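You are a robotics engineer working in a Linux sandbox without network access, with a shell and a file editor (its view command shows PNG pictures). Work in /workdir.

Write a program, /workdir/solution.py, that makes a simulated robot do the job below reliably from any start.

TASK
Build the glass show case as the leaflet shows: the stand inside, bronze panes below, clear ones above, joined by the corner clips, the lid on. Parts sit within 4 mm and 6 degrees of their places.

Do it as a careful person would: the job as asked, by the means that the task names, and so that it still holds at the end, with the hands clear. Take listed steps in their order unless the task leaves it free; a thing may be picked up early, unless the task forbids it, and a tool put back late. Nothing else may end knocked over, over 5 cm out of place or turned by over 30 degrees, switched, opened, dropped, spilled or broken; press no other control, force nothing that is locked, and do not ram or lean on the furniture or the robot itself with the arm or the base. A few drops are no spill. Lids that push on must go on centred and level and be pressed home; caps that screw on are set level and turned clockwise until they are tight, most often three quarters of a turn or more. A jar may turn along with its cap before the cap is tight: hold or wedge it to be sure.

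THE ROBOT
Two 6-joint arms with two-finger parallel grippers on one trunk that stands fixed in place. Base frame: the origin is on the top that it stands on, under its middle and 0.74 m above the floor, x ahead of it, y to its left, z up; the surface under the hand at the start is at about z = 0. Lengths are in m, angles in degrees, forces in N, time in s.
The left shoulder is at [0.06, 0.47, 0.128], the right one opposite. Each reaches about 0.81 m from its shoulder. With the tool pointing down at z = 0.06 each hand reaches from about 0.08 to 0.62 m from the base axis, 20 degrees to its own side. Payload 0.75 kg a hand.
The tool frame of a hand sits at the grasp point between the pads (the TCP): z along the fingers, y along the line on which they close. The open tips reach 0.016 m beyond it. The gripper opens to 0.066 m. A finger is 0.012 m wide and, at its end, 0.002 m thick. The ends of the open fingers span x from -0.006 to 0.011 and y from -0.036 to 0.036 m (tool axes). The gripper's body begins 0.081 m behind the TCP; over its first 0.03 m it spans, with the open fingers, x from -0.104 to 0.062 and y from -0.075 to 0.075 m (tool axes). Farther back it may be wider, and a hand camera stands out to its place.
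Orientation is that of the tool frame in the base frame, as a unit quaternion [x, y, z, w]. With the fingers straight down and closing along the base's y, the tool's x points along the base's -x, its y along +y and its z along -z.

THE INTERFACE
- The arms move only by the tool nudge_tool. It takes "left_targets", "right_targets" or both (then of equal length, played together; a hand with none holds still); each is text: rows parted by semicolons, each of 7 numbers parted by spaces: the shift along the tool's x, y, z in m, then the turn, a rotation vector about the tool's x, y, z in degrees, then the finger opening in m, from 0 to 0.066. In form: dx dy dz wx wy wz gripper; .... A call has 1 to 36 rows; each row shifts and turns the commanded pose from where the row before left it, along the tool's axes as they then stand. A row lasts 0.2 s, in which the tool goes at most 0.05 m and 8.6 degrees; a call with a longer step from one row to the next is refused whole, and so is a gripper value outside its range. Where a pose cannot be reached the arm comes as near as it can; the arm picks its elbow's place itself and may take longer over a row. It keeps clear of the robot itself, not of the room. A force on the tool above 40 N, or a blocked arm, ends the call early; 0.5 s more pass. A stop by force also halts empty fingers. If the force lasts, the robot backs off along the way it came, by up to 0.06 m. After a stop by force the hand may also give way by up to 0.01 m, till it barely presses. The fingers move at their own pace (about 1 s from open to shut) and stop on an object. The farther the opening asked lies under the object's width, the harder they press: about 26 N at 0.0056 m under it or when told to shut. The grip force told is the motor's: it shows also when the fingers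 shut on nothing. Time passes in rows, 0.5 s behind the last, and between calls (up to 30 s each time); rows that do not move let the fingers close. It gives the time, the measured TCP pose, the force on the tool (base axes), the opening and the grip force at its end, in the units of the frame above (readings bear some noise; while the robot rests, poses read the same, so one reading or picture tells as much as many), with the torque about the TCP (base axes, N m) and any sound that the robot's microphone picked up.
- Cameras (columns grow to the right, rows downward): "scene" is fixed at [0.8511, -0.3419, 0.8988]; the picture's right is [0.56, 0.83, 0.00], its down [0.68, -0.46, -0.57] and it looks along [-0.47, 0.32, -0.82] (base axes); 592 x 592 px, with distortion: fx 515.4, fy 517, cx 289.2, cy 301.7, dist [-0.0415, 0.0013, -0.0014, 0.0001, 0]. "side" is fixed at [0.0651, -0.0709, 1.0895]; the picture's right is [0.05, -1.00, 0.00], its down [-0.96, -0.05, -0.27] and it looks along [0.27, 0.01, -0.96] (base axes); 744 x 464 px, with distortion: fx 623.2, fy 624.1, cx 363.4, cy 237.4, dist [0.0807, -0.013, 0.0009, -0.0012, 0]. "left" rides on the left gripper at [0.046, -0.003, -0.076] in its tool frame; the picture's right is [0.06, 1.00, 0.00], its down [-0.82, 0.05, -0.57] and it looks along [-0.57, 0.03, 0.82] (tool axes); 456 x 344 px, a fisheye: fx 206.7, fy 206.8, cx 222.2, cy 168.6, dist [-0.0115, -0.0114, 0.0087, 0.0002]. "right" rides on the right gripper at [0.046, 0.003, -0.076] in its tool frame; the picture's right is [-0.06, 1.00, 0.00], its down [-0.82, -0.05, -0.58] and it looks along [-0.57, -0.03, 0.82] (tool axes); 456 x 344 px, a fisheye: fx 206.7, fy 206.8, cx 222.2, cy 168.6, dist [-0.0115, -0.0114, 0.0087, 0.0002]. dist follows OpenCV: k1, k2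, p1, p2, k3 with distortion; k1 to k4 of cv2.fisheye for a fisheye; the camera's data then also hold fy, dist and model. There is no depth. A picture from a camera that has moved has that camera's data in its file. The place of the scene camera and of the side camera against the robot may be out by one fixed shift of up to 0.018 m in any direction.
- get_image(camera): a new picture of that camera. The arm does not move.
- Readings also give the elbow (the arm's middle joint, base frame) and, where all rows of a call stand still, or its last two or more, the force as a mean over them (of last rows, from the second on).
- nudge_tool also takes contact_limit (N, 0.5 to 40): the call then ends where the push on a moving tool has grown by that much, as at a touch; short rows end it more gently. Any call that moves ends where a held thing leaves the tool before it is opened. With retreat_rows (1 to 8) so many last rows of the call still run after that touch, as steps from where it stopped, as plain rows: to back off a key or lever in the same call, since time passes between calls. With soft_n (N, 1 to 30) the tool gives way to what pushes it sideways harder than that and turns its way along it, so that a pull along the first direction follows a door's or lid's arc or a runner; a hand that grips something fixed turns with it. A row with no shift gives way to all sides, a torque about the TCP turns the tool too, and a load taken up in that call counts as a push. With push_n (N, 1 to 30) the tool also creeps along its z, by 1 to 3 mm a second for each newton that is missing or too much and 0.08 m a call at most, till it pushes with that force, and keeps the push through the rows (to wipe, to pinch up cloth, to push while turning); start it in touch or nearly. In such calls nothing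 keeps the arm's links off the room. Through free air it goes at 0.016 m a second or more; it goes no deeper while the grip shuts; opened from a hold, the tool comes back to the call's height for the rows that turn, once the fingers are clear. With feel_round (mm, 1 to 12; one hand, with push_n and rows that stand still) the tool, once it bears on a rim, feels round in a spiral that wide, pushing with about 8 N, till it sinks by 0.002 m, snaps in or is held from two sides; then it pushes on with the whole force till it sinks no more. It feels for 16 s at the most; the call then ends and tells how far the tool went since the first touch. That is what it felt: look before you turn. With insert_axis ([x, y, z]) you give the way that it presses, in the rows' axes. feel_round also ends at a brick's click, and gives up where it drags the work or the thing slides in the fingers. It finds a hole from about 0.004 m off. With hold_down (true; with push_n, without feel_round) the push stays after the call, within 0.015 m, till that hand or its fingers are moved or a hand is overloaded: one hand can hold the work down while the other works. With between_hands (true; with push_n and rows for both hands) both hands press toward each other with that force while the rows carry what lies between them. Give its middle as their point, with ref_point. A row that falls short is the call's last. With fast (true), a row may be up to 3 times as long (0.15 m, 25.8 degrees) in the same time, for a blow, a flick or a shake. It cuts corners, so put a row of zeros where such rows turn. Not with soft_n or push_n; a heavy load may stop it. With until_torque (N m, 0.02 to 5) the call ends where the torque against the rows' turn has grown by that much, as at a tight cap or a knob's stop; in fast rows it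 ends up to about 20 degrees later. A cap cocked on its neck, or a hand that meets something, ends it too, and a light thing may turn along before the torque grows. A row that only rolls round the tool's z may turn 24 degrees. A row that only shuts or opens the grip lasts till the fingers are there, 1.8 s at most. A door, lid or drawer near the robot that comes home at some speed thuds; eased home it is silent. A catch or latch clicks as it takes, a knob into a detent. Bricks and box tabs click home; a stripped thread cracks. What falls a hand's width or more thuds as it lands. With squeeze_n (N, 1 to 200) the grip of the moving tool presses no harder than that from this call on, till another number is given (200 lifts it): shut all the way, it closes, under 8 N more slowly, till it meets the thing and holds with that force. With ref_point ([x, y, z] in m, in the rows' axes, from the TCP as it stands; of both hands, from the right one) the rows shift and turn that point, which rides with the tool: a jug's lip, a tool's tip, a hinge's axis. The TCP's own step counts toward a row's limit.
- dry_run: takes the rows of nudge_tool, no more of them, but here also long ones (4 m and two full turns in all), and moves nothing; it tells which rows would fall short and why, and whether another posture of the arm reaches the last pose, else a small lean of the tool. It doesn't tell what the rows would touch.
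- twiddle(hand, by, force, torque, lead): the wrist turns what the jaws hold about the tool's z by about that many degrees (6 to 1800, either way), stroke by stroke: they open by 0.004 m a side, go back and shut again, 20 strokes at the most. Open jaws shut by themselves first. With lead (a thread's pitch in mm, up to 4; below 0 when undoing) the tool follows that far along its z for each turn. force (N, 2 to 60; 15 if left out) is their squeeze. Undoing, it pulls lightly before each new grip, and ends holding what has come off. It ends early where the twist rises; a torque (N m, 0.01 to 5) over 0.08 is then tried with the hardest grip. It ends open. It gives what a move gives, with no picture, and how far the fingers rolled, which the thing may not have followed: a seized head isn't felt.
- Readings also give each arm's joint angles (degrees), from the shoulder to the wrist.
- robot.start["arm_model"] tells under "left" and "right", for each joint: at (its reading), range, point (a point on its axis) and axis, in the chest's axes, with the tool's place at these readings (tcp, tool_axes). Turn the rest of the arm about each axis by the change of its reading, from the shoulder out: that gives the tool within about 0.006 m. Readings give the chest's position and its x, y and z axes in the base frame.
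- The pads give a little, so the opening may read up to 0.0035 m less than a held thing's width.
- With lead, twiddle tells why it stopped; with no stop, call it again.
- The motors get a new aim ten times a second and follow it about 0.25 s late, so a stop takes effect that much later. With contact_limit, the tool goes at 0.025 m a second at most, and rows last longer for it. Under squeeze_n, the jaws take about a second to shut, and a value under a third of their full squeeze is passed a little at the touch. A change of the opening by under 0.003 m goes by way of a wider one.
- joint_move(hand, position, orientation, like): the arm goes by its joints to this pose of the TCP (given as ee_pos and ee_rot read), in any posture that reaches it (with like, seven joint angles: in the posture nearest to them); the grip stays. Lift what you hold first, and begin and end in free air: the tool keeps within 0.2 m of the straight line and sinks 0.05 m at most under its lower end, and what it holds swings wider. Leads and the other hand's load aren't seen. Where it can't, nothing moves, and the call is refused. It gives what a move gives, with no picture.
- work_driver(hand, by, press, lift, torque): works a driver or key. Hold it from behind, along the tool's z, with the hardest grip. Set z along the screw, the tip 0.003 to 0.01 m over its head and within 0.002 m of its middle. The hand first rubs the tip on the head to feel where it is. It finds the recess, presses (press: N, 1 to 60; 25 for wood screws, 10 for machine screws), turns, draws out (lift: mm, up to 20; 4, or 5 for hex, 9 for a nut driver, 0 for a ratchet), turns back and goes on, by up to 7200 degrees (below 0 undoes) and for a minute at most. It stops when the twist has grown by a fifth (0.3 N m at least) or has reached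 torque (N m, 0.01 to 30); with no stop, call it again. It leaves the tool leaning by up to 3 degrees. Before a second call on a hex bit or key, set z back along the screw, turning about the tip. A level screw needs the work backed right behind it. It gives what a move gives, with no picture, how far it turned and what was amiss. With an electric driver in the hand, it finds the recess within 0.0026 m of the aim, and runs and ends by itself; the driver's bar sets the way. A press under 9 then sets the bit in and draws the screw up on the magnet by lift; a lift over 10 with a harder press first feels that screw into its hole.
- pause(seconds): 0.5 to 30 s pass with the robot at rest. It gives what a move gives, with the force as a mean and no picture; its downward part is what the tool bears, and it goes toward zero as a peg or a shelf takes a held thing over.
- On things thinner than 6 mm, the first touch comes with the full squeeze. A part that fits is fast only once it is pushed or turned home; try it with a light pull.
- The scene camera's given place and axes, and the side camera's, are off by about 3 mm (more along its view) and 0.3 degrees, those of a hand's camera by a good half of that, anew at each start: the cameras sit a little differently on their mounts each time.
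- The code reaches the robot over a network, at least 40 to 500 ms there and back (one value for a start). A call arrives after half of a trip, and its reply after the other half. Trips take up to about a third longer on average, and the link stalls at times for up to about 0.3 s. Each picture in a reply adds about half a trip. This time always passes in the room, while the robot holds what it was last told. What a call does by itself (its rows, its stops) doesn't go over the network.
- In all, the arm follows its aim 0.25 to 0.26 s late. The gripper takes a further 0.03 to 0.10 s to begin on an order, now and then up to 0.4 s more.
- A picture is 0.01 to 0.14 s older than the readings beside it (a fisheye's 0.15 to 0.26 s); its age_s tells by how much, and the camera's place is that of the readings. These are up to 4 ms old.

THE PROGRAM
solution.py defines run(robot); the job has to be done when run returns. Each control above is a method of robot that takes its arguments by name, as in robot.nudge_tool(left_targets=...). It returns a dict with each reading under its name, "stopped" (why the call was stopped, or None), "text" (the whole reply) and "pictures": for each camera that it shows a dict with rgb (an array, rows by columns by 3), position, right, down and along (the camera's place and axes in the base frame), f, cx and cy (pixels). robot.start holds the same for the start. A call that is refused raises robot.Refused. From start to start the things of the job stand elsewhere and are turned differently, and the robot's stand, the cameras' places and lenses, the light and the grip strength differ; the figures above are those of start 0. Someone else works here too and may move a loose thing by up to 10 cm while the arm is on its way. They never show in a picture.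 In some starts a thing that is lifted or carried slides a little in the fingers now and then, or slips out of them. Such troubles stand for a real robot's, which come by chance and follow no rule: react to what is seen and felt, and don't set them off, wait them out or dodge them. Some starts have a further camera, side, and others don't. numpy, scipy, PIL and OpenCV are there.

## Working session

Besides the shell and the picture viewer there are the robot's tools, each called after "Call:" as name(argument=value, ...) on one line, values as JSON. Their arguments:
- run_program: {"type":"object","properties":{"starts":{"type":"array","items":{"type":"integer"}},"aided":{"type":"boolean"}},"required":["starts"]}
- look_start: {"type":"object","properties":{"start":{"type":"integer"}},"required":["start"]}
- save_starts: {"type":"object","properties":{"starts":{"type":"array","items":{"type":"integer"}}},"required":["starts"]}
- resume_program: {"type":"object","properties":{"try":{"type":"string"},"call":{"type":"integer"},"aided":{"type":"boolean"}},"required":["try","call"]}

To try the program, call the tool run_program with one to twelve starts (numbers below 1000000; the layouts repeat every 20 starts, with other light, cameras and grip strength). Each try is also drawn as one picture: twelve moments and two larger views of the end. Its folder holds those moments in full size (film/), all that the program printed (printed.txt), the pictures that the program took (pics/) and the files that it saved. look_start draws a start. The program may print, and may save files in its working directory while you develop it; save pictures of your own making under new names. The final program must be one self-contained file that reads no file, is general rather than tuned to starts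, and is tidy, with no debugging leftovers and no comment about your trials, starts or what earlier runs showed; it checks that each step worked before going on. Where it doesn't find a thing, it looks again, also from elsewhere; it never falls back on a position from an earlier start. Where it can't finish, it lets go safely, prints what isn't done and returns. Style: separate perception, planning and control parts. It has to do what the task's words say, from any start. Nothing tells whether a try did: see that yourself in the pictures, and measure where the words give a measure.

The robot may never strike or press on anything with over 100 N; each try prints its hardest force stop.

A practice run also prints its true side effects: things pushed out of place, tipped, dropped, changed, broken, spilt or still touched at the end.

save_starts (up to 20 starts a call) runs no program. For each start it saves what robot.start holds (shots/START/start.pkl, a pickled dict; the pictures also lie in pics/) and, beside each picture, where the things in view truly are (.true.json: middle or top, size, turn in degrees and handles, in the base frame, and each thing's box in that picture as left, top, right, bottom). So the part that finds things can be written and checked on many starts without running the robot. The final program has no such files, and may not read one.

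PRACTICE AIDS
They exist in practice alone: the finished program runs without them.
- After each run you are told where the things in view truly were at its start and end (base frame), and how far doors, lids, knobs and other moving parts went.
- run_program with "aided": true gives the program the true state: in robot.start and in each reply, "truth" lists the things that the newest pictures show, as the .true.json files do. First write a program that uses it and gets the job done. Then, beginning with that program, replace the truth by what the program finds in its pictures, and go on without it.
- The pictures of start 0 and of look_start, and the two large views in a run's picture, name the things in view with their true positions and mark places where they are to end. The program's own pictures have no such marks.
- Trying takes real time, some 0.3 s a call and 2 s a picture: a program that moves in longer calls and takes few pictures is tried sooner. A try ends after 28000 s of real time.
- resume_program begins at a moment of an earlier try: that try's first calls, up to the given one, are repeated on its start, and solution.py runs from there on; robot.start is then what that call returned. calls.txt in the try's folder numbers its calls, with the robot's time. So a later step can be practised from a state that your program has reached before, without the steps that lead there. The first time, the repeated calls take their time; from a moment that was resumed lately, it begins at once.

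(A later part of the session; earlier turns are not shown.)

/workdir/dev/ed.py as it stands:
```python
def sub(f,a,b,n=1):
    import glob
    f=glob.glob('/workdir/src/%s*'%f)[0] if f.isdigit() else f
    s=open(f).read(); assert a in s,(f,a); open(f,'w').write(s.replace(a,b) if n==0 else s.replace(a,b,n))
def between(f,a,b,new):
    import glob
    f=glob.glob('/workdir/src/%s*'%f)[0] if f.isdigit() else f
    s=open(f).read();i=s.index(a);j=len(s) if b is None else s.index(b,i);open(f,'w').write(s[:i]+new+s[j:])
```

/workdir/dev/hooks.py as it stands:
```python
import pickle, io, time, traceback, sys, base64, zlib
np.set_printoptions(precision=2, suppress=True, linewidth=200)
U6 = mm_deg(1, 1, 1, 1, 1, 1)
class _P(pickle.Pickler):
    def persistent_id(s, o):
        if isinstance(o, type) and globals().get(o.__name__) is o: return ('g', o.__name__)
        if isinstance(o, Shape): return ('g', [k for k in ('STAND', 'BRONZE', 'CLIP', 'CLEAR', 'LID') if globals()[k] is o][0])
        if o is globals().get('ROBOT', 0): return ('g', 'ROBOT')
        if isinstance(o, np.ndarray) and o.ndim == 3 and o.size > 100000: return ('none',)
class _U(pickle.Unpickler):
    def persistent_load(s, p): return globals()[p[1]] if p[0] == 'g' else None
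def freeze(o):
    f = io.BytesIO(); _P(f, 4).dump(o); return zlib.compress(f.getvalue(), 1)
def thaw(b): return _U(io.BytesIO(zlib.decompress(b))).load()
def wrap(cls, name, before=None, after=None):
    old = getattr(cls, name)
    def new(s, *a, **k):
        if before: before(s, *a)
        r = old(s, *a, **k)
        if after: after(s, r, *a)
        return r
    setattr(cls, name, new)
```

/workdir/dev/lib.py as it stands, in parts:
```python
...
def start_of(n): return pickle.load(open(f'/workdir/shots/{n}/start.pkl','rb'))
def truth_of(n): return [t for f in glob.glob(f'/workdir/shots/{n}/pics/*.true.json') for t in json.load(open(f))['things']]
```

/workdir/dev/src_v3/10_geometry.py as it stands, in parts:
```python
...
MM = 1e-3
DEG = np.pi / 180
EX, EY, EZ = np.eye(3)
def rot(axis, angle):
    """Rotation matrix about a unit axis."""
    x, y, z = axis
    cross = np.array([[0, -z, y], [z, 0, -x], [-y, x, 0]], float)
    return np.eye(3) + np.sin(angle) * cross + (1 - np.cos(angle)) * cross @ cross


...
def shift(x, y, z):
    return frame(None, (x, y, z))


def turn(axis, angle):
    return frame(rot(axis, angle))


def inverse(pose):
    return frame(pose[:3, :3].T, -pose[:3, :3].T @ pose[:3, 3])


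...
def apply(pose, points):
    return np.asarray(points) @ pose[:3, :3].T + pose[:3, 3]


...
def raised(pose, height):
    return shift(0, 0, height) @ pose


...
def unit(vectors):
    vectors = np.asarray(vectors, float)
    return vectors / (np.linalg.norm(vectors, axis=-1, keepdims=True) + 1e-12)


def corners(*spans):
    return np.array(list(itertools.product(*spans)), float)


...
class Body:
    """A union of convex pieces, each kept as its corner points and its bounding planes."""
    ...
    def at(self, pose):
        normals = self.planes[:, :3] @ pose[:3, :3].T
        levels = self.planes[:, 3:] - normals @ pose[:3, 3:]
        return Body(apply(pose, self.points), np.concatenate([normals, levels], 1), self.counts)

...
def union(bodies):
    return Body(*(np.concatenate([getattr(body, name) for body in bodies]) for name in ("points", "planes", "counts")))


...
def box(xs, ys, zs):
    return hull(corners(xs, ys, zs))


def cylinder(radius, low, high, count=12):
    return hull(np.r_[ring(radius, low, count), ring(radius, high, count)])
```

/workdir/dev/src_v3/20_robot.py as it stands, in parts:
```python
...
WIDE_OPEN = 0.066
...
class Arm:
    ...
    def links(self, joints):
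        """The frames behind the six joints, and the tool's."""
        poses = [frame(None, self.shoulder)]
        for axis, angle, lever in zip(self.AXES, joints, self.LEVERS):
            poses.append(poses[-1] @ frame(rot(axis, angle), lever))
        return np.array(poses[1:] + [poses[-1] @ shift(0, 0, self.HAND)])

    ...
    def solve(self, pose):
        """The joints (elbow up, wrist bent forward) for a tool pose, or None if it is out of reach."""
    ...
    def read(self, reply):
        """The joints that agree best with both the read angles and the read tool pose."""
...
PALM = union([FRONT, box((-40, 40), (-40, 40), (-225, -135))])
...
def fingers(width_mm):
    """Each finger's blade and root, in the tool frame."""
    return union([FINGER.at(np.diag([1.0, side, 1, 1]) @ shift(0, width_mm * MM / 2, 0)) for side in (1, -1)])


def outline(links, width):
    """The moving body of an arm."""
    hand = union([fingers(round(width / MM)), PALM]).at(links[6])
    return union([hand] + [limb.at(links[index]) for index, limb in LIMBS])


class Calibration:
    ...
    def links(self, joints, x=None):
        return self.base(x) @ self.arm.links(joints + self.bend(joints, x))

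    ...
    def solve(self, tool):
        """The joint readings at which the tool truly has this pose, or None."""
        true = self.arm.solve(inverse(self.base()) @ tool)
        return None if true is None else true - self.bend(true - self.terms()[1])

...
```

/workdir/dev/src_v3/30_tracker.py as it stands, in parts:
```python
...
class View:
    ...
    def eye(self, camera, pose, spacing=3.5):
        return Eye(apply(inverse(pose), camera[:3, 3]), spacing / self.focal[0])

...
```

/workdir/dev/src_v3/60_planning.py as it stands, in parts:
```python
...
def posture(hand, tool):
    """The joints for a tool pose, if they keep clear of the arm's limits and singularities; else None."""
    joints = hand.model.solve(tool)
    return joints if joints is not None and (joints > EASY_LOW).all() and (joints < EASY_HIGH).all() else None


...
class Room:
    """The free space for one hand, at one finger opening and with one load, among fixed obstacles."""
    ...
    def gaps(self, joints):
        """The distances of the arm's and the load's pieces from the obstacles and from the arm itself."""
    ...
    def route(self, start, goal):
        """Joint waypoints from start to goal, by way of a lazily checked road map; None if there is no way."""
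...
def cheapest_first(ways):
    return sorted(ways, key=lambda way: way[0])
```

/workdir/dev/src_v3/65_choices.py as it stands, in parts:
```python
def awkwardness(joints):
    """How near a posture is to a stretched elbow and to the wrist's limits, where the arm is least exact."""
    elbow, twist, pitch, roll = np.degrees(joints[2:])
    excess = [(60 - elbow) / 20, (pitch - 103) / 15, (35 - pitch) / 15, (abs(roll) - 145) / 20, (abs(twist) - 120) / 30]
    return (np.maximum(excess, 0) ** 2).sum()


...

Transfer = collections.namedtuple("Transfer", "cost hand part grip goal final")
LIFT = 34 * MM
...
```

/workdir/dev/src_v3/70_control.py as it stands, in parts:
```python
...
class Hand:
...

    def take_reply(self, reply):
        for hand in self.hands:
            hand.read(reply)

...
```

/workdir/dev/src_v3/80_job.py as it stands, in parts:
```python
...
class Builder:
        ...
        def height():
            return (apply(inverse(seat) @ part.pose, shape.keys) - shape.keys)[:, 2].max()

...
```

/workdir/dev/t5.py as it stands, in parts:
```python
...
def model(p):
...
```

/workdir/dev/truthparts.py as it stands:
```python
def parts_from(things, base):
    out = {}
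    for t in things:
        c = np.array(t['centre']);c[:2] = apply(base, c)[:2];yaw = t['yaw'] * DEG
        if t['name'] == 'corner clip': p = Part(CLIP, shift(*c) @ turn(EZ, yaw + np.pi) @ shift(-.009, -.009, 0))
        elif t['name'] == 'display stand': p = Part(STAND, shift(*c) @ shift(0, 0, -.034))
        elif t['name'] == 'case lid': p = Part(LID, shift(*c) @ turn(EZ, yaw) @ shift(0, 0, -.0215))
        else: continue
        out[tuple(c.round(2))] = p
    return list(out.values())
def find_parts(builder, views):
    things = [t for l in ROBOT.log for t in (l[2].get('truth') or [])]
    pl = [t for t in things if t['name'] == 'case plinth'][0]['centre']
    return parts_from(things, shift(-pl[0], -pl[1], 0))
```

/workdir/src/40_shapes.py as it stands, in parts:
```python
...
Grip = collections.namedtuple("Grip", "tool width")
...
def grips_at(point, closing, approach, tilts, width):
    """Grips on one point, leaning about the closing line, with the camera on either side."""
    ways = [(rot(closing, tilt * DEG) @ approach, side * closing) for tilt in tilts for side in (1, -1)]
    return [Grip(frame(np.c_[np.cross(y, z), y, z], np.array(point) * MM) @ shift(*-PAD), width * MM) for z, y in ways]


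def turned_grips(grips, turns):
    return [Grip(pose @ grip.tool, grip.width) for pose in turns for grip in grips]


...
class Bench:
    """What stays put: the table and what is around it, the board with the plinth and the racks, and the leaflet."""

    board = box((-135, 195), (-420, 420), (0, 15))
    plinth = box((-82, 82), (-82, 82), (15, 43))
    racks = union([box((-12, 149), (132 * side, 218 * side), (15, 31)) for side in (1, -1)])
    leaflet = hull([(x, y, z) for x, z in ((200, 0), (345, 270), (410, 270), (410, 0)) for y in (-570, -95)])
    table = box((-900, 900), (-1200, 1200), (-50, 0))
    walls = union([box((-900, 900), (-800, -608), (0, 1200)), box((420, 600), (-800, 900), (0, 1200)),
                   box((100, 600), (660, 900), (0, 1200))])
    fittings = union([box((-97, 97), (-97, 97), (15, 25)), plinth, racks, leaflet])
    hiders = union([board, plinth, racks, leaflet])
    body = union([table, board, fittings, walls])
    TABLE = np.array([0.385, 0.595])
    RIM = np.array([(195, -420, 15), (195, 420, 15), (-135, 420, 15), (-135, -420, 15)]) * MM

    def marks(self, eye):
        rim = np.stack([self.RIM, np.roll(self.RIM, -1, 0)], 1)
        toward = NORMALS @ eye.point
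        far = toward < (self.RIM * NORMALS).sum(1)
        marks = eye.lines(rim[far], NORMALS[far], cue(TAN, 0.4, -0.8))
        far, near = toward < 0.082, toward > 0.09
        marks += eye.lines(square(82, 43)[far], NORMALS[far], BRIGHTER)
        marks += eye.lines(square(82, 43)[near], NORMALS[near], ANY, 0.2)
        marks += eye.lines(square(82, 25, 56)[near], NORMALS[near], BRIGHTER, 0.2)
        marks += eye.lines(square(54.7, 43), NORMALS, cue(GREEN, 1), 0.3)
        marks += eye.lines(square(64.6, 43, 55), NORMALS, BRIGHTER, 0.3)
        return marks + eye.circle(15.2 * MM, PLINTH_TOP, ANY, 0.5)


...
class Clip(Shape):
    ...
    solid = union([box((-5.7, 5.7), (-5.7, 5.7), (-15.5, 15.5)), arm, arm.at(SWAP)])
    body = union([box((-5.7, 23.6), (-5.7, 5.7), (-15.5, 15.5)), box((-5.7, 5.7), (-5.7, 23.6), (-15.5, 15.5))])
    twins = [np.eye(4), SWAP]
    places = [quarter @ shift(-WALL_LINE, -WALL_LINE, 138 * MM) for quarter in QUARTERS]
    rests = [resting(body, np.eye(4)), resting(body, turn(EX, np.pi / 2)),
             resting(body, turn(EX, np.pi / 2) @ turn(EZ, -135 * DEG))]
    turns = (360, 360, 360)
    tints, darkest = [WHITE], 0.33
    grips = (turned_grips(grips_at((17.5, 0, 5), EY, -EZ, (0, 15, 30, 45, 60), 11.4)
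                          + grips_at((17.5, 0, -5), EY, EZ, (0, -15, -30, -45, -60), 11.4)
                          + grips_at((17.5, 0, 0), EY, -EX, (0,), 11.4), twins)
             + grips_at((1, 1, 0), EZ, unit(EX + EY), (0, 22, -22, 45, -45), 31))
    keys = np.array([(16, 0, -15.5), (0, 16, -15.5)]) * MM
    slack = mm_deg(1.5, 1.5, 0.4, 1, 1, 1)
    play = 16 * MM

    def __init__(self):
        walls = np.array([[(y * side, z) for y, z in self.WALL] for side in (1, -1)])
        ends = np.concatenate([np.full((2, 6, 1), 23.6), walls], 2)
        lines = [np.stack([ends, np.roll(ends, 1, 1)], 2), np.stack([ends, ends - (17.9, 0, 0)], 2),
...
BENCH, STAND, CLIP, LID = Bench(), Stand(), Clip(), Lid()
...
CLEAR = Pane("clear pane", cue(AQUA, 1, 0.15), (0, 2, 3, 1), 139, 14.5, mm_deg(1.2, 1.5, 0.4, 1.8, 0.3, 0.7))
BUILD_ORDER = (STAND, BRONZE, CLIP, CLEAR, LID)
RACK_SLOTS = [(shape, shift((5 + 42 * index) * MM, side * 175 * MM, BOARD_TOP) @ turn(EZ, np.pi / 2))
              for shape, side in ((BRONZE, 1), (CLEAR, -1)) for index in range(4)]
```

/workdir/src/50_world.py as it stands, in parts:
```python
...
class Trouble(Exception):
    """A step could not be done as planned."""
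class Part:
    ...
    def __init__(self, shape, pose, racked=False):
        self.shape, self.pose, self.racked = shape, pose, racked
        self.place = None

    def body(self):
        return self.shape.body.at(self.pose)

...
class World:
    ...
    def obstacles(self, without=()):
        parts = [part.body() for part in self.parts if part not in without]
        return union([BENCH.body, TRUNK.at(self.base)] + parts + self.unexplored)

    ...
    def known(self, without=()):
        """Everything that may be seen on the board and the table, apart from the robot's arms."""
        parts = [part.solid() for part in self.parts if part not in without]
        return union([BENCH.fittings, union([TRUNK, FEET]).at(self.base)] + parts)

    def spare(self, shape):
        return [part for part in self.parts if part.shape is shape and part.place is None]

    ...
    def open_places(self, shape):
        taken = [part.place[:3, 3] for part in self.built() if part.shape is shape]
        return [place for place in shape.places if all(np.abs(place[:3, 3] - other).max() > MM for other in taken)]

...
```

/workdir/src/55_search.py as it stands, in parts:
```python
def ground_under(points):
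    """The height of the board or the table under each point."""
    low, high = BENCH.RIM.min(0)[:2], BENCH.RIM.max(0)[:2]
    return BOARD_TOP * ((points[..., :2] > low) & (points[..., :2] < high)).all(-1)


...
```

```bash
cd /workdir; cat > dev/t.py <<'E'
exec(open('dev/ed.py').read())
between('65','Transfer = collections',None,'''Transfer = collections.namedtuple("Transfer", "cost hand grip goal final passing", defaults=(None,) * 5)
Passing = collections.namedtuple("Passing", "giver grip pose")
NO_WAY = Transfer(np.inf)
LIFT, STAND_OFF = 34 * MM, 42 * MM


def headroom(part_top, tool, width):
    """How far the hand must rise for its fingertips to clear a height."""
    return part_top + 14 * MM - apply(tool, fingers(round(width / MM)).points)[:, 2].min()


def opening_for(shape, grip):
    return min(WIDE_OPEN, grip.width + shape.play)


class Planner:
    """Chooses the hand, the grip and the goal for moving one part."""

    def __init__(self, world, hands, part):
        self.world, self.hands, self.part, self.shape = world, hands, part, part.shape
        self.obstacles = world.obstacles([part])
        self.known, self.barred = {}, []

    def strain(self, hand, grip, pose, carried):
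        """The cost of reaching down to a part in this pose, and of holding it this much higher; inf if it cannot be."""
        tool, opening = pose @ grip.tool, opening_for(self.shape, grip)
        key = (hand.side, grip.width, carried, (tool.round(4) + 0).tobytes())
        if key not in self.known:
            self.known[key] = np.inf
            low = posture(hand, tool) if tool[2, 2] < -0.3 and abs(tool[2, 1]) < 0.2 else None
            if low is not None:
                rise = max(carried, headroom(apply(pose, self.shape.body.points)[:, 2].max(), tool, opening))
                high = posture(hand, raised(tool, rise))
                room = Room(hand, self.obstacles, opening)
                clearance = -1 if high is None else min(room.clearance(low), room.clearance(high))
                if clearance > 2 * MM:
                    lean = np.arccos(min(1, -tool[2, 2]))
                    self.known[key] = awkwardness(low) + (4 * MM / clearance) ** 2 + 0.7 * lean ** 2 + 0.2 * awkwardness(high)
        return self.known[key]

    def carried(self, final):
        """How high over its goal the part arrives."""
        return self.shape.depth + 29 * MM if final else LIFT

    def holds(self, pose=None):
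        """The ways in which the part can be taken where it is, or in another pose; each a cost, a hand and a grip."""
        if pose is None and self.part.holder is not None:
            return [(0, self.part.holder, self.part.holder.present_grip())]
        pose = self.part.pose if pose is None else pose
        ways = [(self.strain(hand, grip, pose, LIFT) + self.reluctance(hand, grip, pose), hand, grip)
                for hand in self.hands for grip in self.shape.grips]
        return cheapest_first(way for way in ways if way[0] < np.inf)

    def reluctance(self, hand, grip, pose):
        """The cost of reaching across the case, and of grips like those that led nowhere."""
        across = pose[1, 3] * hand.arm.shoulder[1] < 0
        alike = [np.inf if grip is way.grip else 0.4 for way in self.barred + self.part.failures if way.hand is hand]
        return 1.2 * across + sum(alike)

    def has_route(self, transfer):
        hand, grip = transfer.hand, transfer.grip
        start = raised(self.part.pose, LIFT) if transfer.passing is None else transfer.passing.pose
        start = hand.joints if hand is self.part.holder else posture(hand, start @ grip.tool)
        goal = posture(hand, raised(transfer.goal @ grip.tool, self.carried(transfer.final)))
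        return Room(hand, self.obstacles, grip.width, self.shape.body.at(inverse(grip.tool))).route(start, goal) is not None

    def best(self, holds, poses, final):
        """The best way from one of the holds to one of the poses, however the part is turned in it."""
        best, goals = NO_WAY, [pose @ twin for pose in poses for twin in self.shape.twins]
        for cost, hand, grip in holds:
            if 0.6 * cost < best.cost:
                for goal in goals:
                    total = 0.6 * cost + self.strain(hand, grip, goal, self.carried(final))
                    if total < best.cost:
                        best = Transfer(total, hand, grip, goal, final)
        return best

    def direct(self, place, pose=None):
        return self.best(self.holds(pose), [place], True)

    def free_spots(self):
        """Where the part could be set down, the best first."""
        radius = max(np.linalg.norm(self.shape.body.at(rest).points[:, :2], axis=1).max() for rest in self.shape.rests)
        others = union([self.world.known([self.part]), BENCH.walls])
        shoulders = np.array([apply(hand.model.base(), hand.arm.shoulder)[:2] for hand in self.hands])
        spots = []
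        for x, y in corners(np.arange(-0.2, 0.33, 0.02), np.arange(-0.54, 0.55, 0.02)):
            reach = np.linalg.norm(shoulders - (x, y), axis=1).min()
            if 0.2 < reach < 0.48:
                column = cylinder(radius / MM + 8, 0, 60, 8).at(shift(x, y, 0))
                heights, room = ground_under(column.points), column.gaps(others).min()
                if np.ptp(heights) == 0 and room > 8 * MM:
                    way = np.linalg.norm(self.part.pose[:2, 3] - (x, y))
                    spots.append((abs(reach - 0.32) + 0.2 * way - 2 * min(room, 0.06) - heights[0], x, y, heights[0]))
        chosen = []
        for _, *spot in sorted(spots):
            if all(np.linalg.norm(np.subtract(spot, other)) > 0.07 for other in chosen):
                chosen.append(spot)
        return chosen[:4]

    def resting_poses(self, spot):
        """Poses in which the part could be left at a spot, each with the index of its rest."""
        return [(index, shift(*spot) @ turn(EZ, yaw * DEG) @ rest)
                for index, (rest, turns) in enumerate(zip(self.shape.rests, self.shape.turns)) for yaw in range(0, turns, 20)]

    def regrip(self, place):
        """A way to set the part down so that it can then be built in, or at least lies more nearly right."""
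        holds, best = self.holds(), NO_WAY
        now = len(self.shape.rests) - 1 if self.part.holder else self.part.rest()
        for spot in self.free_spots():
            for index, pose in self.resting_poses(spot):
                first = self.best(holds[:40], [pose], False) if index <= min(now, 1) else NO_WAY
                if first.cost < best.cost:
                    after = min(self.direct(place, pose).cost, 8 + 4 * index if index < now else np.inf)
                    best = min(best, first._replace(cost=first.cost + after), key=lambda way: way.cost)
            if best.cost < 5:
                break
        return best

    def put_away(self):
        """A way to be rid of the held part: into a free slot of a rack, or down on a free spot."""
        taken = [part.pose[:3, 3] for part in self.world.parts if part.racked]
        slots = [pose for _, pose in RACK_SLOTS if all(np.abs(pose[:3, 3] - other).max() > 0.02 for other in taken)]
        poses = [pose for spot in self.free_spots() for index, pose in self.resting_poses(spot) if index < 2] \\
            if self.shape.rests else slots
        return self.best(self.holds(), poses, False)

    def relay(self, place):
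        """A way for one hand to bring the part and pass it in mid-air to the other, which builds it in."""
        def hand_at(grip):
            return union([fingers(round(opening_for(self.shape, grip) / MM)), PALM]).at(grip.tool)

        onward = [self.best([(self.reluctance(hand, grip, np.eye(4)), hand, grip)], [place], True)
                  for hand in self.hands for grip in self.shape.grips]
        pairs = [(way.cost + 0.6 * cost, way, giver, grip) for way in onward if way.cost < np.inf
                 for cost, giver, grip in self.holds()
                 if giver is not way.hand and hand_at(grip).gaps(hand_at(way.grip)).min() > 9 * MM]
        for cost, way, giver, grip in cheapest_first(pairs)[:6]:
            pose = self.meeting([(giver, grip), (way.hand, way.grip)])
            if pose is not None:
                return way._replace(cost=cost + 2, passing=Passing(giver, grip, pose))
        return NO_WAY

    def meeting(self, grips):
        """A pose in mid-air in which both hands can hold the part, and can draw back from it; or None."""
        ways = []
        for x, y, z, yaw in corners((-0.15, -0.05, 0.05, 0.15), (-0.1, 0, 0.1), (0.1, 0.18, 0.26), range(0, 360, 15)):
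            pose = shift(x, y, z) @ turn(EZ, yaw * DEG)
            postures = [[posture(hand, pose @ grip.tool @ shift(0, 0, -back)) for back in (0, STAND_OFF)] for hand, grip in grips]
            if all(joints is not None for pair in postures for joints in pair):
                ways.append((sum(awkwardness(joints) for pair in postures for joints in pair) + z + (abs(x) < 0.1), pose, postures))
        for _, pose, postures in cheapest_first(ways):
            arms = [outline(hand.model.links(pair[0]), 0.02) for (hand, _), pair in zip(grips, postures)]
            clear = [Room(hand, self.obstacles, 0.03).clearance(joints) for (hand, _), pair in zip(grips, postures) for joints in pair]
            if min(*clear, self.shape.body.at(pose).gaps(self.obstacles).min()) > 25 * MM and arms[0].gaps(arms[1]).min() > 8 * MM:
                return pose
        return None


def choose(world, hands, parts):
    """Which of some parts of one shape to move next, and how."""
    shape = parts[0].shape
    planners, places = [Planner(world, hands, part) for part in parts], world.open_places(shape)
    for attempt in range(10):
        ways = [[planner.direct(place) for place in places] for planner in planners]
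        costs = np.minimum([[way.cost for way in row] for row in ways], 20)
        pairs = list(zip(*linear_sum_assignment(costs)))
        row, column = min(pairs, key=lambda pair: (costs[pair] > 10, pair[1] if isinstance(shape, Pane) else costs[pair]))
        way, planner = ways[row][column], planners[row]
        if way.cost > 6 or len(planner.barred) > 1:
            detour = planner.regrip(places[column]) if shape.rests else planner.relay(places[column])
            way = min(way._replace(cost=way.cost + 5 * len(planner.barred)), detour, key=lambda each: each.cost)
        if way.hand is None:
            break
        if planner.has_route(way):
            return planner.part, way
        planner.barred.append(way)
    raise Trouble(f"there is no way to move the {shape.name}")
''')
sub('50','''        self.place = None
''','''        self.place = self.holder = None
        self.failures = []
''')
sub('70','''    def take_reply(self''','''    def present_grip(self):
        return Grip(inverse(self.hold), self.grip.width)

    def take_reply(self''')
E
python3 dev/t.py; cat > dev/plan.py <<'E'
exec(open('dev/lib.py').read());exec(open('dev/truthparts.py').read())
class R: pass
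ROBOT=None
Trouble.__init__=Exception.__init__
for n in map(int,sys.argv[1:]):
    if n>=20:
        B=thaw(open(f'dev/w{n}.bin','rb').read())
        for p in B.world.parts: p.holder=None;p.failures=[]
    else:
        r=R();r.start=start_of(n);B=Builder(r);T=truth_of(n);pl=[t for t in T if t['name']=='case plinth'][0]['centre']
        base=shift(-pl[0],-pl[1],0);B.world.base=base
        for h in B.hands: h.model.rough_base=base
        B.world.parts+=parts_from(T,base);B.world.unexplored=[]
    for shape in BUILD_ORDER:
        while B.world.open_places(shape):
            t0=time.time()
            try: p,t=choose(B.world,B.hands,B.world.spare(shape))
            except Trouble as e: print(n,'NONE',shape.name);break
            tool=t.goal@t.grip.tool;h,g=(t.passing.giver,t.passing.grip) if t.passing else (t.hand,t.grip);pick=p.pose@g.tool
            a=h.model.solve(pick);b=t.hand.model.solve(tool)
            if t.cost>3 or os.environ.get('ALL') or not t.final or (p.shape.rests and p.rest()):
              print(n,shape.name,t.hand.side,(p.pose[:2,3]/MM).round(),'rest',p.rest() if shape.rests else '-','->',(t.goal[:3,3]/MM).round(),t.final,'cost %.1f'%t.cost,'leans %.0f %.0f'%tuple(np.degrees(np.arccos([-pick[2,2],-tool[2,2]]))),(a/DEG).round()[2:],(b/DEG).round()[2:],'%.1fs'%(time.time()-t0),
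                ('PASS',t.passing.pose[:3,3],t.passing.pose[:2,0],t.passing.grip.tool[:3,3],t.grip.tool[:3,3]) if t.passing else '')
            p.pose=t.goal;p.racked=False
            if t.final: p.place=t.goal
E
(python3 dev/plan.py 20 41 62 84 106 > /tmp/a.txt 2>&1 &  python3 dev/plan.py 128 149 192 213 237 259 > /tmp/b.txt 2>&1; wait); cat /tmp/a.txt /tmp/b.txt
```

```text
20 stand left [209. 353.] rest 1 -> [ 97. 470.  15.] False cost 0.7 leans 0 1 [64. -4. 76. -7.] [ 124.   -5.   51. -105.] 2.3s 
20 stand left [ 97. 470.] rest 1 -> [ 0.  0. 27.] True cost 0.6 leans 53 30 [130. -63.  66. 146.] [68. 26. 79. 88.] 3.4s 
41 stand left [125. 426.] rest 1 -> [ 0.  0. 27.] True cost 1.3 leans 21 60 [122. -27.  56. -65.] [ 108.   96.   30. -120.] 1.9s 
41 clip left [ 89. 466.] rest 1 -> [119. 447.  16.] False cost 2.1 leans 45 45 [ 161. -108.   29.  -42.] [149. -82.  41. 132.] 3.1s 
62 NONE clip
106 stand left [128. 422.] rest 1 -> [ 0.  0. 27.] True cost 1.0 leans 23 60 [109. -29.  63. -67.] [ 100.   72.   55. -119.] 2.3s 
128 NONE clip
149 clip left [ 46. 430.] rest 0 -> [ 73. 390.  30.] False cost 1.3 leans 30 30 [154. -50.  36. -75.] [99. -4. 88. -7.] 3.6s 
237 NONE clip
```

```bash
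cd /workdir; sed -i "s/if t.cost>3 or/if t.passing or t.cost>3 or/" dev/plan.py; ALL=1 python3 dev/plan.py 192 | cut -c1-260; cat > dev/t.py <<'E'
exec(open('dev/lib.py').read())
ROBOT=None
Trouble.__init__=Exception.__init__
for n in (62,128,237,149):
    B=thaw(open(f'dev/w{n}.bin','rb').read())
    for p in B.world.parts: p.holder=None;p.failures=[]
    p=max(B.world.spare(CLIP),key=lambda p:p.pose[1,3]-(n==149)*(p.pose[0,3]<0))
    B.world.parts=[q for q in B.world.parts if q is p or q.shape is LID or q.shape is CLEAR]
    P=Planner(B.world,B.hands,p);hand=B.hands[0];print(n,p.pose[:3,3],p.rest(),'holds',len(P.holds()), 'spots',np.array(P.free_spots())/MM)
    for i,g in enumerate(CLIP.grips):
        tool=p.pose@g.tool
        if tool[2,2]<-.3 and abs(tool[2,1])<.2:
            j=hand.model.solve(tool);low=posture(hand,tool);o=opening_for(CLIP,g)
            if j is None: print('  ',i,'unreach');continue
            links=hand.model.links(j);G=outline(links,o).gaps(P.obstacles)-Room.ALLOWANCE[:,None];k=np.unravel_index(G.argmin(),G.shape)
            print('  ',i,'lean %.0f'%np.degrees(np.arccos(-tool[2,2])),(j/DEG).round(),low is not None,'gap %.1f'%(G.min()/MM),k,'clear %.1f'%(Room(hand,P.obstacles,o).clearance(j)/MM),'%.1f'%P.strain(hand,g,p.pose,LIFT))
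E
python3 dev/t.py
```

```text
192 stand left [231. 375.] rest 0 -> [ 0.  0. 27.] True cost 0.0 leans 0 0 [79. -1. 71. 17.] [  60.   -1.   82. -124.] 1.6s 
192 bronze pane left [  5. 175.] rest - -> [ -0. -61.  27.] True cost 0.8 leans 30 30 [ 124.  -35.   47. -106.] [51. 28. 80. 97.] 6.6s 
192 bronze pane left [131. 175.] rest - -> [ 0. 61. 27.] True cost 0.1 leans 0 0 [76. -1. 77. 50.] [ 75.  -1.  79. 118.] 1.1s 
192 bronze pane left [ 47. 175.] rest - -> [61. -0. 27.] True cost 0.2 leans 15 15 [ 105.  -15.   58. -125.] [  63.  -11.   71. -144.] 0.7s 
192 bronze pane left [ 89. 175.] rest - -> [-61.   0.  27.] True cost 0.0 leans 0 0 [  87.   -1.   73. -133.] [64. -2. 84. 19.] 1.0s 
192 clip left [ 65. 426.] rest 0 -> [-61.  61. 138.] True cost 0.2 leans 1 0 [ 123.   -1.   53. -118.] [ 78.  -1.  81. 114.] 1.1s 
192 clip left [ -0. 406.] rest 0 -> [ 61.  61. 138.] True cost 0.2 leans 0 0 [ 136.   -1.   50. -122.] [ 62.  -1.  87. -57.] 0.5s 
192 clip left [-26. 300.] rest 0 -> [-61. -61. 138.] True cost 0.3 leans 15 15 [130. -18.  55. 117.] [65. -7. 71. 20.] 0.9s 
192 clip left [ 71. 286.] rest 0 -> [ 61. -61. 138.] True cost 0.6 leans 30 30 [ 86. -12.  89. -22.] [  65.  -21.   59. -139.] 0.7s 
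192 clear pane right [ 131. -175.] rest - -> [ -0. -61. 139.] True cost 0.2 leans 15 15 [ 87.  14.  66. 118.] [  64.  -13.   90. -115.] 1.6s 
192 clear pane right [   5. -175.] rest - -> [ 61.  -0. 139.] True cost 0.5 leans 30 30 [122.  34.  49. -74.] [ 64.  21.  72. -43.] 3.4s 
192 clear pane right [  89. -175.] rest - -> [-61.   0. 139.] True cost 0.2 leans 15 15 [ 75. -10.  89. 138.] [ 61.   7.  84. -23.] 4.5s 
192 clear pane left [  47. -175.] rest - -> [  0.  61. 139.] True cost 2.5 leans 52 15 [ 126.   67.   54. -114.] [ 64.  12.  90. 113.] 8.5s ('PASS', array([-0.15,  0.1 ,  0.18]), array([0., 1.]), array([-0.04,  0.  ,  0.1 ]), array([0.01, 0.  , 0.1 ]))
192 lid right [  77. -414.] rest 0 -> [  0.   0. 240.] True cost 0.4 leans 30 30 [113. -25.  72. 135.] [66. -1. 69.  4.] 3.1s 
62 [0.09 0.44 0.02] 2 holds 0 spots [[ 60. 360.  15.]
 [ 80. 460.   0.]
 [ 80. 540.   0.]
 [ 20. 300.  15.]]
   44 lean 0 [ -4.   7. 122.  -1.  49.  15.] True gap -0.8 (np.int64(2), np.int64(1)) clear -0.8 inf
   45 lean 0 [  -4.    6.  123.   -1.   49. -164.] True gap -0.8 (np.int64(0), np.int64(1)) clear -0.8 inf
   46 lean 22 [ -7.  21. 105.   4.  74.  10.] True gap -2.2 (np.int64(2), np.int64(1)) clear -2.2 inf
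   47 lean 22 [  -7.   20.  106.    4.   74. -170.] False gap -2.4 (np.int64(0), np.int64(1)) clear -2.4 inf
   48 lean 22 [  1.  -3. 139. -21.  23.  37.] True gap -2.4 (np.int64(2), np.int64(1)) clear -2.4 inf
   49 lean 22 [   2.   -3.  140.  -22.   23. -142.] True gap -2.2 (np.int64(0), np.int64(1)) clear -2.2 inf
   50 lean 45 [-9. 36. 88.  7. 98.  8.] True gap -13.9 (np.int64(5), np.int64(1)) clear -13.9 inf
   51 lean 45 [  -9.   35.   89.    7.   98. -172.] False gap -2.9 (np.int64(0), np.int64(1)) clear -2.9 inf
   52 lean 45 [   9.   -3.  154. -118.   21.  139.] True gap -2.9 (np.int64(2), np.int64(1)) clear -2.9 inf
   53 lean 45 [  10.   -3.  155. -120.   22.  -38.] True gap -2.5 (np.int64(0), np.int64(1)) clear -2.5 inf
128 [0.04 0.46 0.02] 2 holds 2 spots [[100. 380.  15.]
 [ 60. 320.  15.]
 [120. 460.   0.]
 [120. 540.   0.]]
   44 lean 0 [-16.  -8. 142.   4.  45. 152.] True gap -1.1 (np.int64(0), np.int64(1)) clear -1.1 inf
   45 lean 0 [-16.  -7. 141.   4.  46. -28.] True gap -1.1 (np.int64(2), np.int64(1)) clear -1.1 inf
   46 lean 22 [-29. -18. 155.  33.  27. 115.] True gap -2.4 (np.int64(0), np.int64(1)) clear -2.4 inf
   47 lean 22 [-28. -18. 154.  32.  27. -63.] True gap -2.7 (np.int64(2), np.int64(1)) clear -2.7 inf
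   48 lean 22 [-10.   6. 128.  -4.  66. 163.] True gap 7.9 (np.int64(0), np.int64(1)) clear 7.9 1.3
   49 lean 22 [ -9.   7. 127.  -4.  66. -17.] True gap 7.9 (np.int64(2), np.int64(1)) clear 7.9 0.4
   50 lean 45 [-50. -13. 167.  93.  36.  38.] False gap -14.1 (np.int64(5), np.int64(1)) clear -14.1 inf
   51 lean 45 [ -48.  -14.  166.   92.   36. -139.] False gap -3.2 (np.int64(2), np.int64(1)) clear -3.2 inf
   52 lean 45 [ -6.  22. 115.  -8.  86. 167.] False gap 3.2 (np.int64(0), np.int64(1)) clear 3.2 inf
   53 lean 45 [ -6.  23. 114.  -8.  86. -13.] True gap 0.7 (np.int64(5), np.int64(0)) clear 0.7 inf
237 [0.1  0.46 0.02] 0 holds 0 spots [[100. 380.  15.]
 [120. 460.   0.]
 [ 60. 320.  15.]
 [120. 540.   0.]]
   0 lean 0 [-15.   1. 130.   1.  48. 111.] True gap 0.1 (np.int64(0), np.int64(1)) clear 0.1 inf
   1 lean 0 [-14.   2. 129.   1.  48. -68.] True gap 0.1 (np.int64(2), np.int64(1)) clear 0.1 inf
   2 lean 15 [-25.  -1. 134.  22.  44.  86.] True gap -0.9 (np.int64(0), np.int64(1)) clear -0.9 inf
   3 lean 15 [-24.  -1. 133.  22.  44. -93.] True gap -1.1 (np.int64(2), np.int64(1)) clear -1.1 inf
   4 lean 30 [-36.   2. 137.  43.  47.  59.] True gap -1.5 (np.int64(0), np.int64(1)) clear -1.5 inf
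   5 lean 30 [ -35.    1.  136.   43.   47. -119.] True gap -1.8 (np.int64(2), np.int64(1)) clear -1.8 inf
   6 lean 45 [-45.   8. 138.  58.  55.  38.] True gap -12.9 (np.int64(5), np.int64(1)) clear -12.9 inf
   7 lean 45 [ -45.    7.  138.   59.   56. -141.] True gap -2.0 (np.int64(2), np.int64(1)) clear -2.0 inf
   8 lean 60 [-52.  18. 137.  67.  67.  23.] True gap -48.4 (np.int64(5), np.int64(1)) clear -48.4 inf
   9 lean 60 [ -52.   17.  137.   67.   67. -156.] True gap -14.9 (np.int64(6), np.int64(1)) clear -14.9 inf
   32 lean 0 [ -13.    5.  125.    1.   49. -157.] True gap 0.1 (np.int64(0), np.int64(1)) clear 0.1 inf
   33 lean 0 [-13.   6. 124.   1.  49.  23.] True gap 0.1 (np.int64(2), np.int64(1)) clear 0.1 inf
   34 lean 15 [ -17.   13.  114.    8.   65. -164.] True gap -1.1 (np.int64(0), np.int64(1)) clear -1.1 inf
   35 lean 15 [-17.  14. 113.   8.  65.  16.] True gap -0.9 (np.int64(2), np.int64(1)) clear -0.9 inf
   36 lean 30 [ -19.   23.  104.   11.   81. -167.] False gap -1.8 (np.int64(0), np.int64(1)) clear -1.8 inf
   37 lean 30 [-20.  24. 103.  11.  81.  13.] True gap -1.5 (np.int64(2), np.int64(1)) clear -1.5 inf
   38 lean 45 [ -21.   33.   94.   14.   96. -169.] False gap -2.0 (np.int64(0), np.int64(1)) clear -2.0 inf
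   39 lean 45 [-21.  34.  93.  14.  96.  11.] True gap -13.0 (np.int64(5), np.int64(1)) clear -13.0 inf
   40 lean 60 [ -22.   43.   85.   17.  110. -169.] False gap -15.0 (np.int64(6), np.int64(1)) clear -20.5 inf
   41 lean 60 [-23.  44.  84.  17. 109.  11.] True gap -33.5 (np.int64(5), np.int64(0)) clear -33.5 inf
149 [0.05 0.43 0.02] 0 holds 3 spots [[  80.  380.   15.]
 [  40.  320.   15.]
 [ 120.  480.    0.]
 [-100.  220.   15.]]
   0 lean 0 [-17.  -1. 133.   1.  50. -48.] True gap 0.1 (np.int64(2), np.int64(1)) clear 0.1 inf
   1 lean 0 [-18.  -2. 134.   1.  50. 131.] True gap 0.1 (np.int64(0), np.int64(1)) clear 0.1 inf
   2 lean 15 [-10.   6. 126. -10.  62. -34.] True gap -0.9 (np.int64(2), np.int64(1)) clear -0.9 inf
   3 lean 15 [-10.   5. 126. -11.  62. 146.] True gap -1.1 (np.int64(0), np.int64(1)) clear -1.1 inf
   4 lean 30 [ -4.  15. 118. -17.  75. -25.] True gap -1.5 (np.int64(2), np.int64(1)) clear -1.5 inf
   5 lean 30 [ -5.  14. 119. -17.  75. 154.] True gap -1.8 (np.int64(0), np.int64(1)) clear -1.8 inf
   6 lean 45 [ -0.  24. 111. -21.  87. -21.] True gap -0.6 (np.int64(2), np.int64(1)) clear -0.6 inf
   7 lean 45 [ -1.  23. 112. -22.  87. 159.] True gap -2.0 (np.int64(0), np.int64(1)) clear -2.0 inf
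   8 lean 60 [  2.  34. 104. -25.  99. -18.] True gap -33.6 (np.int64(5), np.int64(0)) clear -33.6 inf
   9 lean 60 [  2.  33. 105. -25.  99. 162.] True gap -0.1 (np.int64(6), np.int64(0)) clear -13.1 inf
   32 lean 0 [-19.  -5. 138.   1.  49.  41.] True gap 0.1 (np.int64(2), np.int64(1)) clear 0.1 inf
   33 lean 0 [ -18.   -6.  139.    1.   49. -139.] True gap 0.1 (np.int64(0), np.int64(1)) clear 0.1 inf
   34 lean 15 [ -9. -11. 146. -17.  39.  64.] True gap -1.1 (np.int64(2), np.int64(1)) clear -1.1 inf
   35 lean 15 [  -8.  -12.  147.  -18.   38. -115.] True gap -0.6 (np.int64(0), np.int64(1)) clear -0.6 inf
   36 lean 30 [  3. -13. 153. -49.  36. 103.] True gap 6.2 (np.int64(2), np.int64(1)) clear 6.2 0.6
   37 lean 30 [  4. -13. 154. -50.  36. -75.] True gap 10.0 (np.int64(0), np.int64(1)) clear 10.0 0.4
   38 lean 45 [ 16.  -7. 159. -75.  46. 141.] True gap 10.1 (np.int64(2), np.int64(1)) clear 10.1 0.6
   39 lean 45 [ 17.  -6. 159. -76.  46. -37.] True gap 1.8 (np.int64(5), np.int64(0)) clear 1.8 inf
   40 lean 60 [ 28.   7. 161. -86.  61. 168.] False gap -0.1 (np.int64(6), np.int64(0)) clear -0.1 inf
   41 lean 60 [ 29.   8. 161. -86.  62. -10.] True gap -33.7 (np.int64(5), np.int64(0)) clear -33.7 inf
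```

```bash
cd /workdir; cat > dev/t.py <<'E'
exec(open('dev/ed.py').read())
sub('10','''def cylinder(radius''','''def block(xs, ys, zs):
    """A box with further planes that touch its upper edges, so that the gaps to slanting things are told more exactly."""
    plain = box(xs, ys, zs)
    normals = np.array([rot(EZ, k * np.pi / 2) @ rot(EY, -slant * DEG) @ EX for k in range(4) for slant in (10, 22, 35, 50, 68)])
    planes = np.r_[plain.planes, np.c_[normals, -(normals @ plain.points.T).max(1)]]
    return Body(plain.points, planes, np.array([[8, len(planes)]]))


def cylinder(radius''')
sub('40','''    board = box((-135, 195), (-420, 420), (0, 15))
''','''    BOARD = ((-135, 195), (-420, 420), (0, 15))
''')
sub('40','''hiders = union([board, plinth''','''hiders = union([box(*BOARD), plinth''')
sub('40','''union([table, board, fittings''','''union([table, block(*BOARD), fittings''')
E
python3 dev/t.py; (python3 dev/plan.py 20 41 62 84 106 > /tmp/a.txt 2>&1 &  python3 dev/plan.py 128 149 192 213 237 259 > /tmp/b.txt 2>&1; wait); cat /tmp/a.txt /tmp/b.txt | cut -c1-170
```

```text
20 stand left [209. 353.] rest 1 -> [ 97. 470.  15.] False cost 0.7 leans 0 1 [64. -4. 76. -7.] [ 124.   -5.   51. -105.] 3.3s 
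20 stand left [ 97. 470.] rest 1 -> [ 0.  0. 27.] True cost 0.6 leans 53 30 [130. -63.  66. 146.] [68. 26. 79. 88.] 5.1s 
20 clear pane left [  89. -175.] rest - -> [  0.  61. 139.] True cost 2.5 leans 42 30 [111.  50.  56.  82.] [ 76.  24.  84. -71.] 8.9s ('PASS', array([-0.15,  0.  ,  0.26
41 stand left [125. 426.] rest 1 -> [ 0.  0. 27.] True cost 1.3 leans 21 60 [122. -27.  56. -65.] [ 108.   96.   30. -120.] 2.0s 
41 clip left [ 89. 466.] rest 1 -> [115. 449.  16.] False cost 2.1 leans 45 45 [ 161. -108.   29.  -42.] [138. -63.  54. 133.] 6.1s 
62 NONE clip
62 clear pane left [  47. -175.] rest - -> [  0.  61. 139.] True cost 2.5 leans 42 30 [120.  51.  52.  85.] [ 76.  27.  82. -78.] 7.5s ('PASS', array([-0.15,  0.  ,  0.18
106 stand left [128. 422.] rest 1 -> [ 0.  0. 27.] True cost 1.0 leans 23 60 [109. -29.  63. -67.] [ 100.   72.   55. -119.] 1.6s 
106 clear pane left [  89. -175.] rest - -> [  0.  61. 139.] True cost 2.5 leans 52 15 [ 115.   62.   61. -113.] [ 63.   9.  93. 113.] 2.6s ('PASS', array([-0.15,  0.1 , 
128 NONE clip
192 clear pane left [  47. -175.] rest - -> [  0.  61. 139.] True cost 2.5 leans 52 15 [ 126.   67.   54. -114.] [ 64.  12.  90. 113.] 8.2s ('PASS', array([-0.15,  0.1 , 
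```

```bash
cd /workdir; cat > dev/t.py <<'E'
exec(open('dev/ed.py').read())
sub('40','''                          + grips_at((17.5, 0, 0), EY, -EX, (0,), 11.4), twins)
             + grips_at((1, 1, 0), EZ, unit(EX + EY), (0, 22, -22, 45, -45), 31))''','''                          + grips_at((17.5, 0, 0), EY, -EX, (0,), 11.4)
                          + grips_at((7.4, 7.4, 7), unit(EX - EY), -EZ, (38, 45, 54, 63), 41.4), twins))''')
sub('40','''    grips = (turned_grips(grips_at((17.5, 0, 5), EY, -EZ, (0, 15, 30, 45, 60), 11.4)
                          + grips_at((17.5, 0, -5), EY, EZ, (0, -15, -30, -45, -60), 11.4)
                          + grips_at((17.5, 0, 0), EY, -EX, (0,), 11.4)
                          + grips_at((7.4, 7.4, 7), unit(EX - EY), -EZ, (38, 45, 54, 63), 41.4), twins))''','''    grips = turned_grips(grips_at((17.5, 0, 5), EY, -EZ, (0, 15, 30, 45, 60), 11.4)
                         + grips_at((17.5, 0, -5), EY, EZ, (0, -15, -30, -45, -60), 11.4)
                         + grips_at((17.5, 0, 0), EY, -EX, (0,), 11.4)
                         + grips_at((7.4, 7.4, 7), unit(EX - EY), -EZ, (38, 45, 54, 63), 41.4), twins)''')
E
python3 dev/t.py; python3 - <<'E'
exec(open('/workdir/dev/lib.py').read())
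for g in CLIP.grips[22:30]: print(g.tool[:3,2],g.tool[:3,1],g.width)
E
(python3 dev/plan.py 62 > /tmp/a.txt 2>&1 &  python3 dev/plan.py 128 > /tmp/b.txt 2>&1; wait); cat /tmp/a.txt /tmp/b.txt | cut -c1-170
```

```text
[ 0.44  0.44 -0.79] [ 0.71 -0.71  0.  ] 0.0414
[ 0.44  0.44 -0.79] [-0.71  0.71  0.  ] 0.0414
[ 0.5   0.5  -0.71] [ 0.71 -0.71  0.  ] 0.0414
[ 0.5   0.5  -0.71] [-0.71  0.71  0.  ] 0.0414
[ 0.57  0.57 -0.59] [ 0.71 -0.71  0.  ] 0.0414
[ 0.57  0.57 -0.59] [-0.71  0.71  0.  ] 0.0414
[ 0.63  0.63 -0.45] [ 0.71 -0.71  0.  ] 0.0414
[ 0.63  0.63 -0.45] [-0.71  0.71  0.  ] 0.0414
62 clip left [ 88. 444.] rest 2 -> [ 61.  61. 138.] True cost 2.1 leans 36 54 [111. -31.  71. -40.] [ 71. -55.  87. 105.] 0.9s 
62 clear pane left [  47. -175.] rest - -> [  0.  61. 139.] True cost 2.5 leans 42 30 [120.  51.  52.  85.] [ 76.  27.  82. -78.] 7.5s ('PASS', array([-0.15,  0.  ,  0.18
128 clip left [ 39. 463.] rest 2 -> [ 61.  61. 138.] True cost 2.3 leans 36 54 [149. -45.  49. -46.] [ 71. -51.  81. 101.] 0.6s 
```

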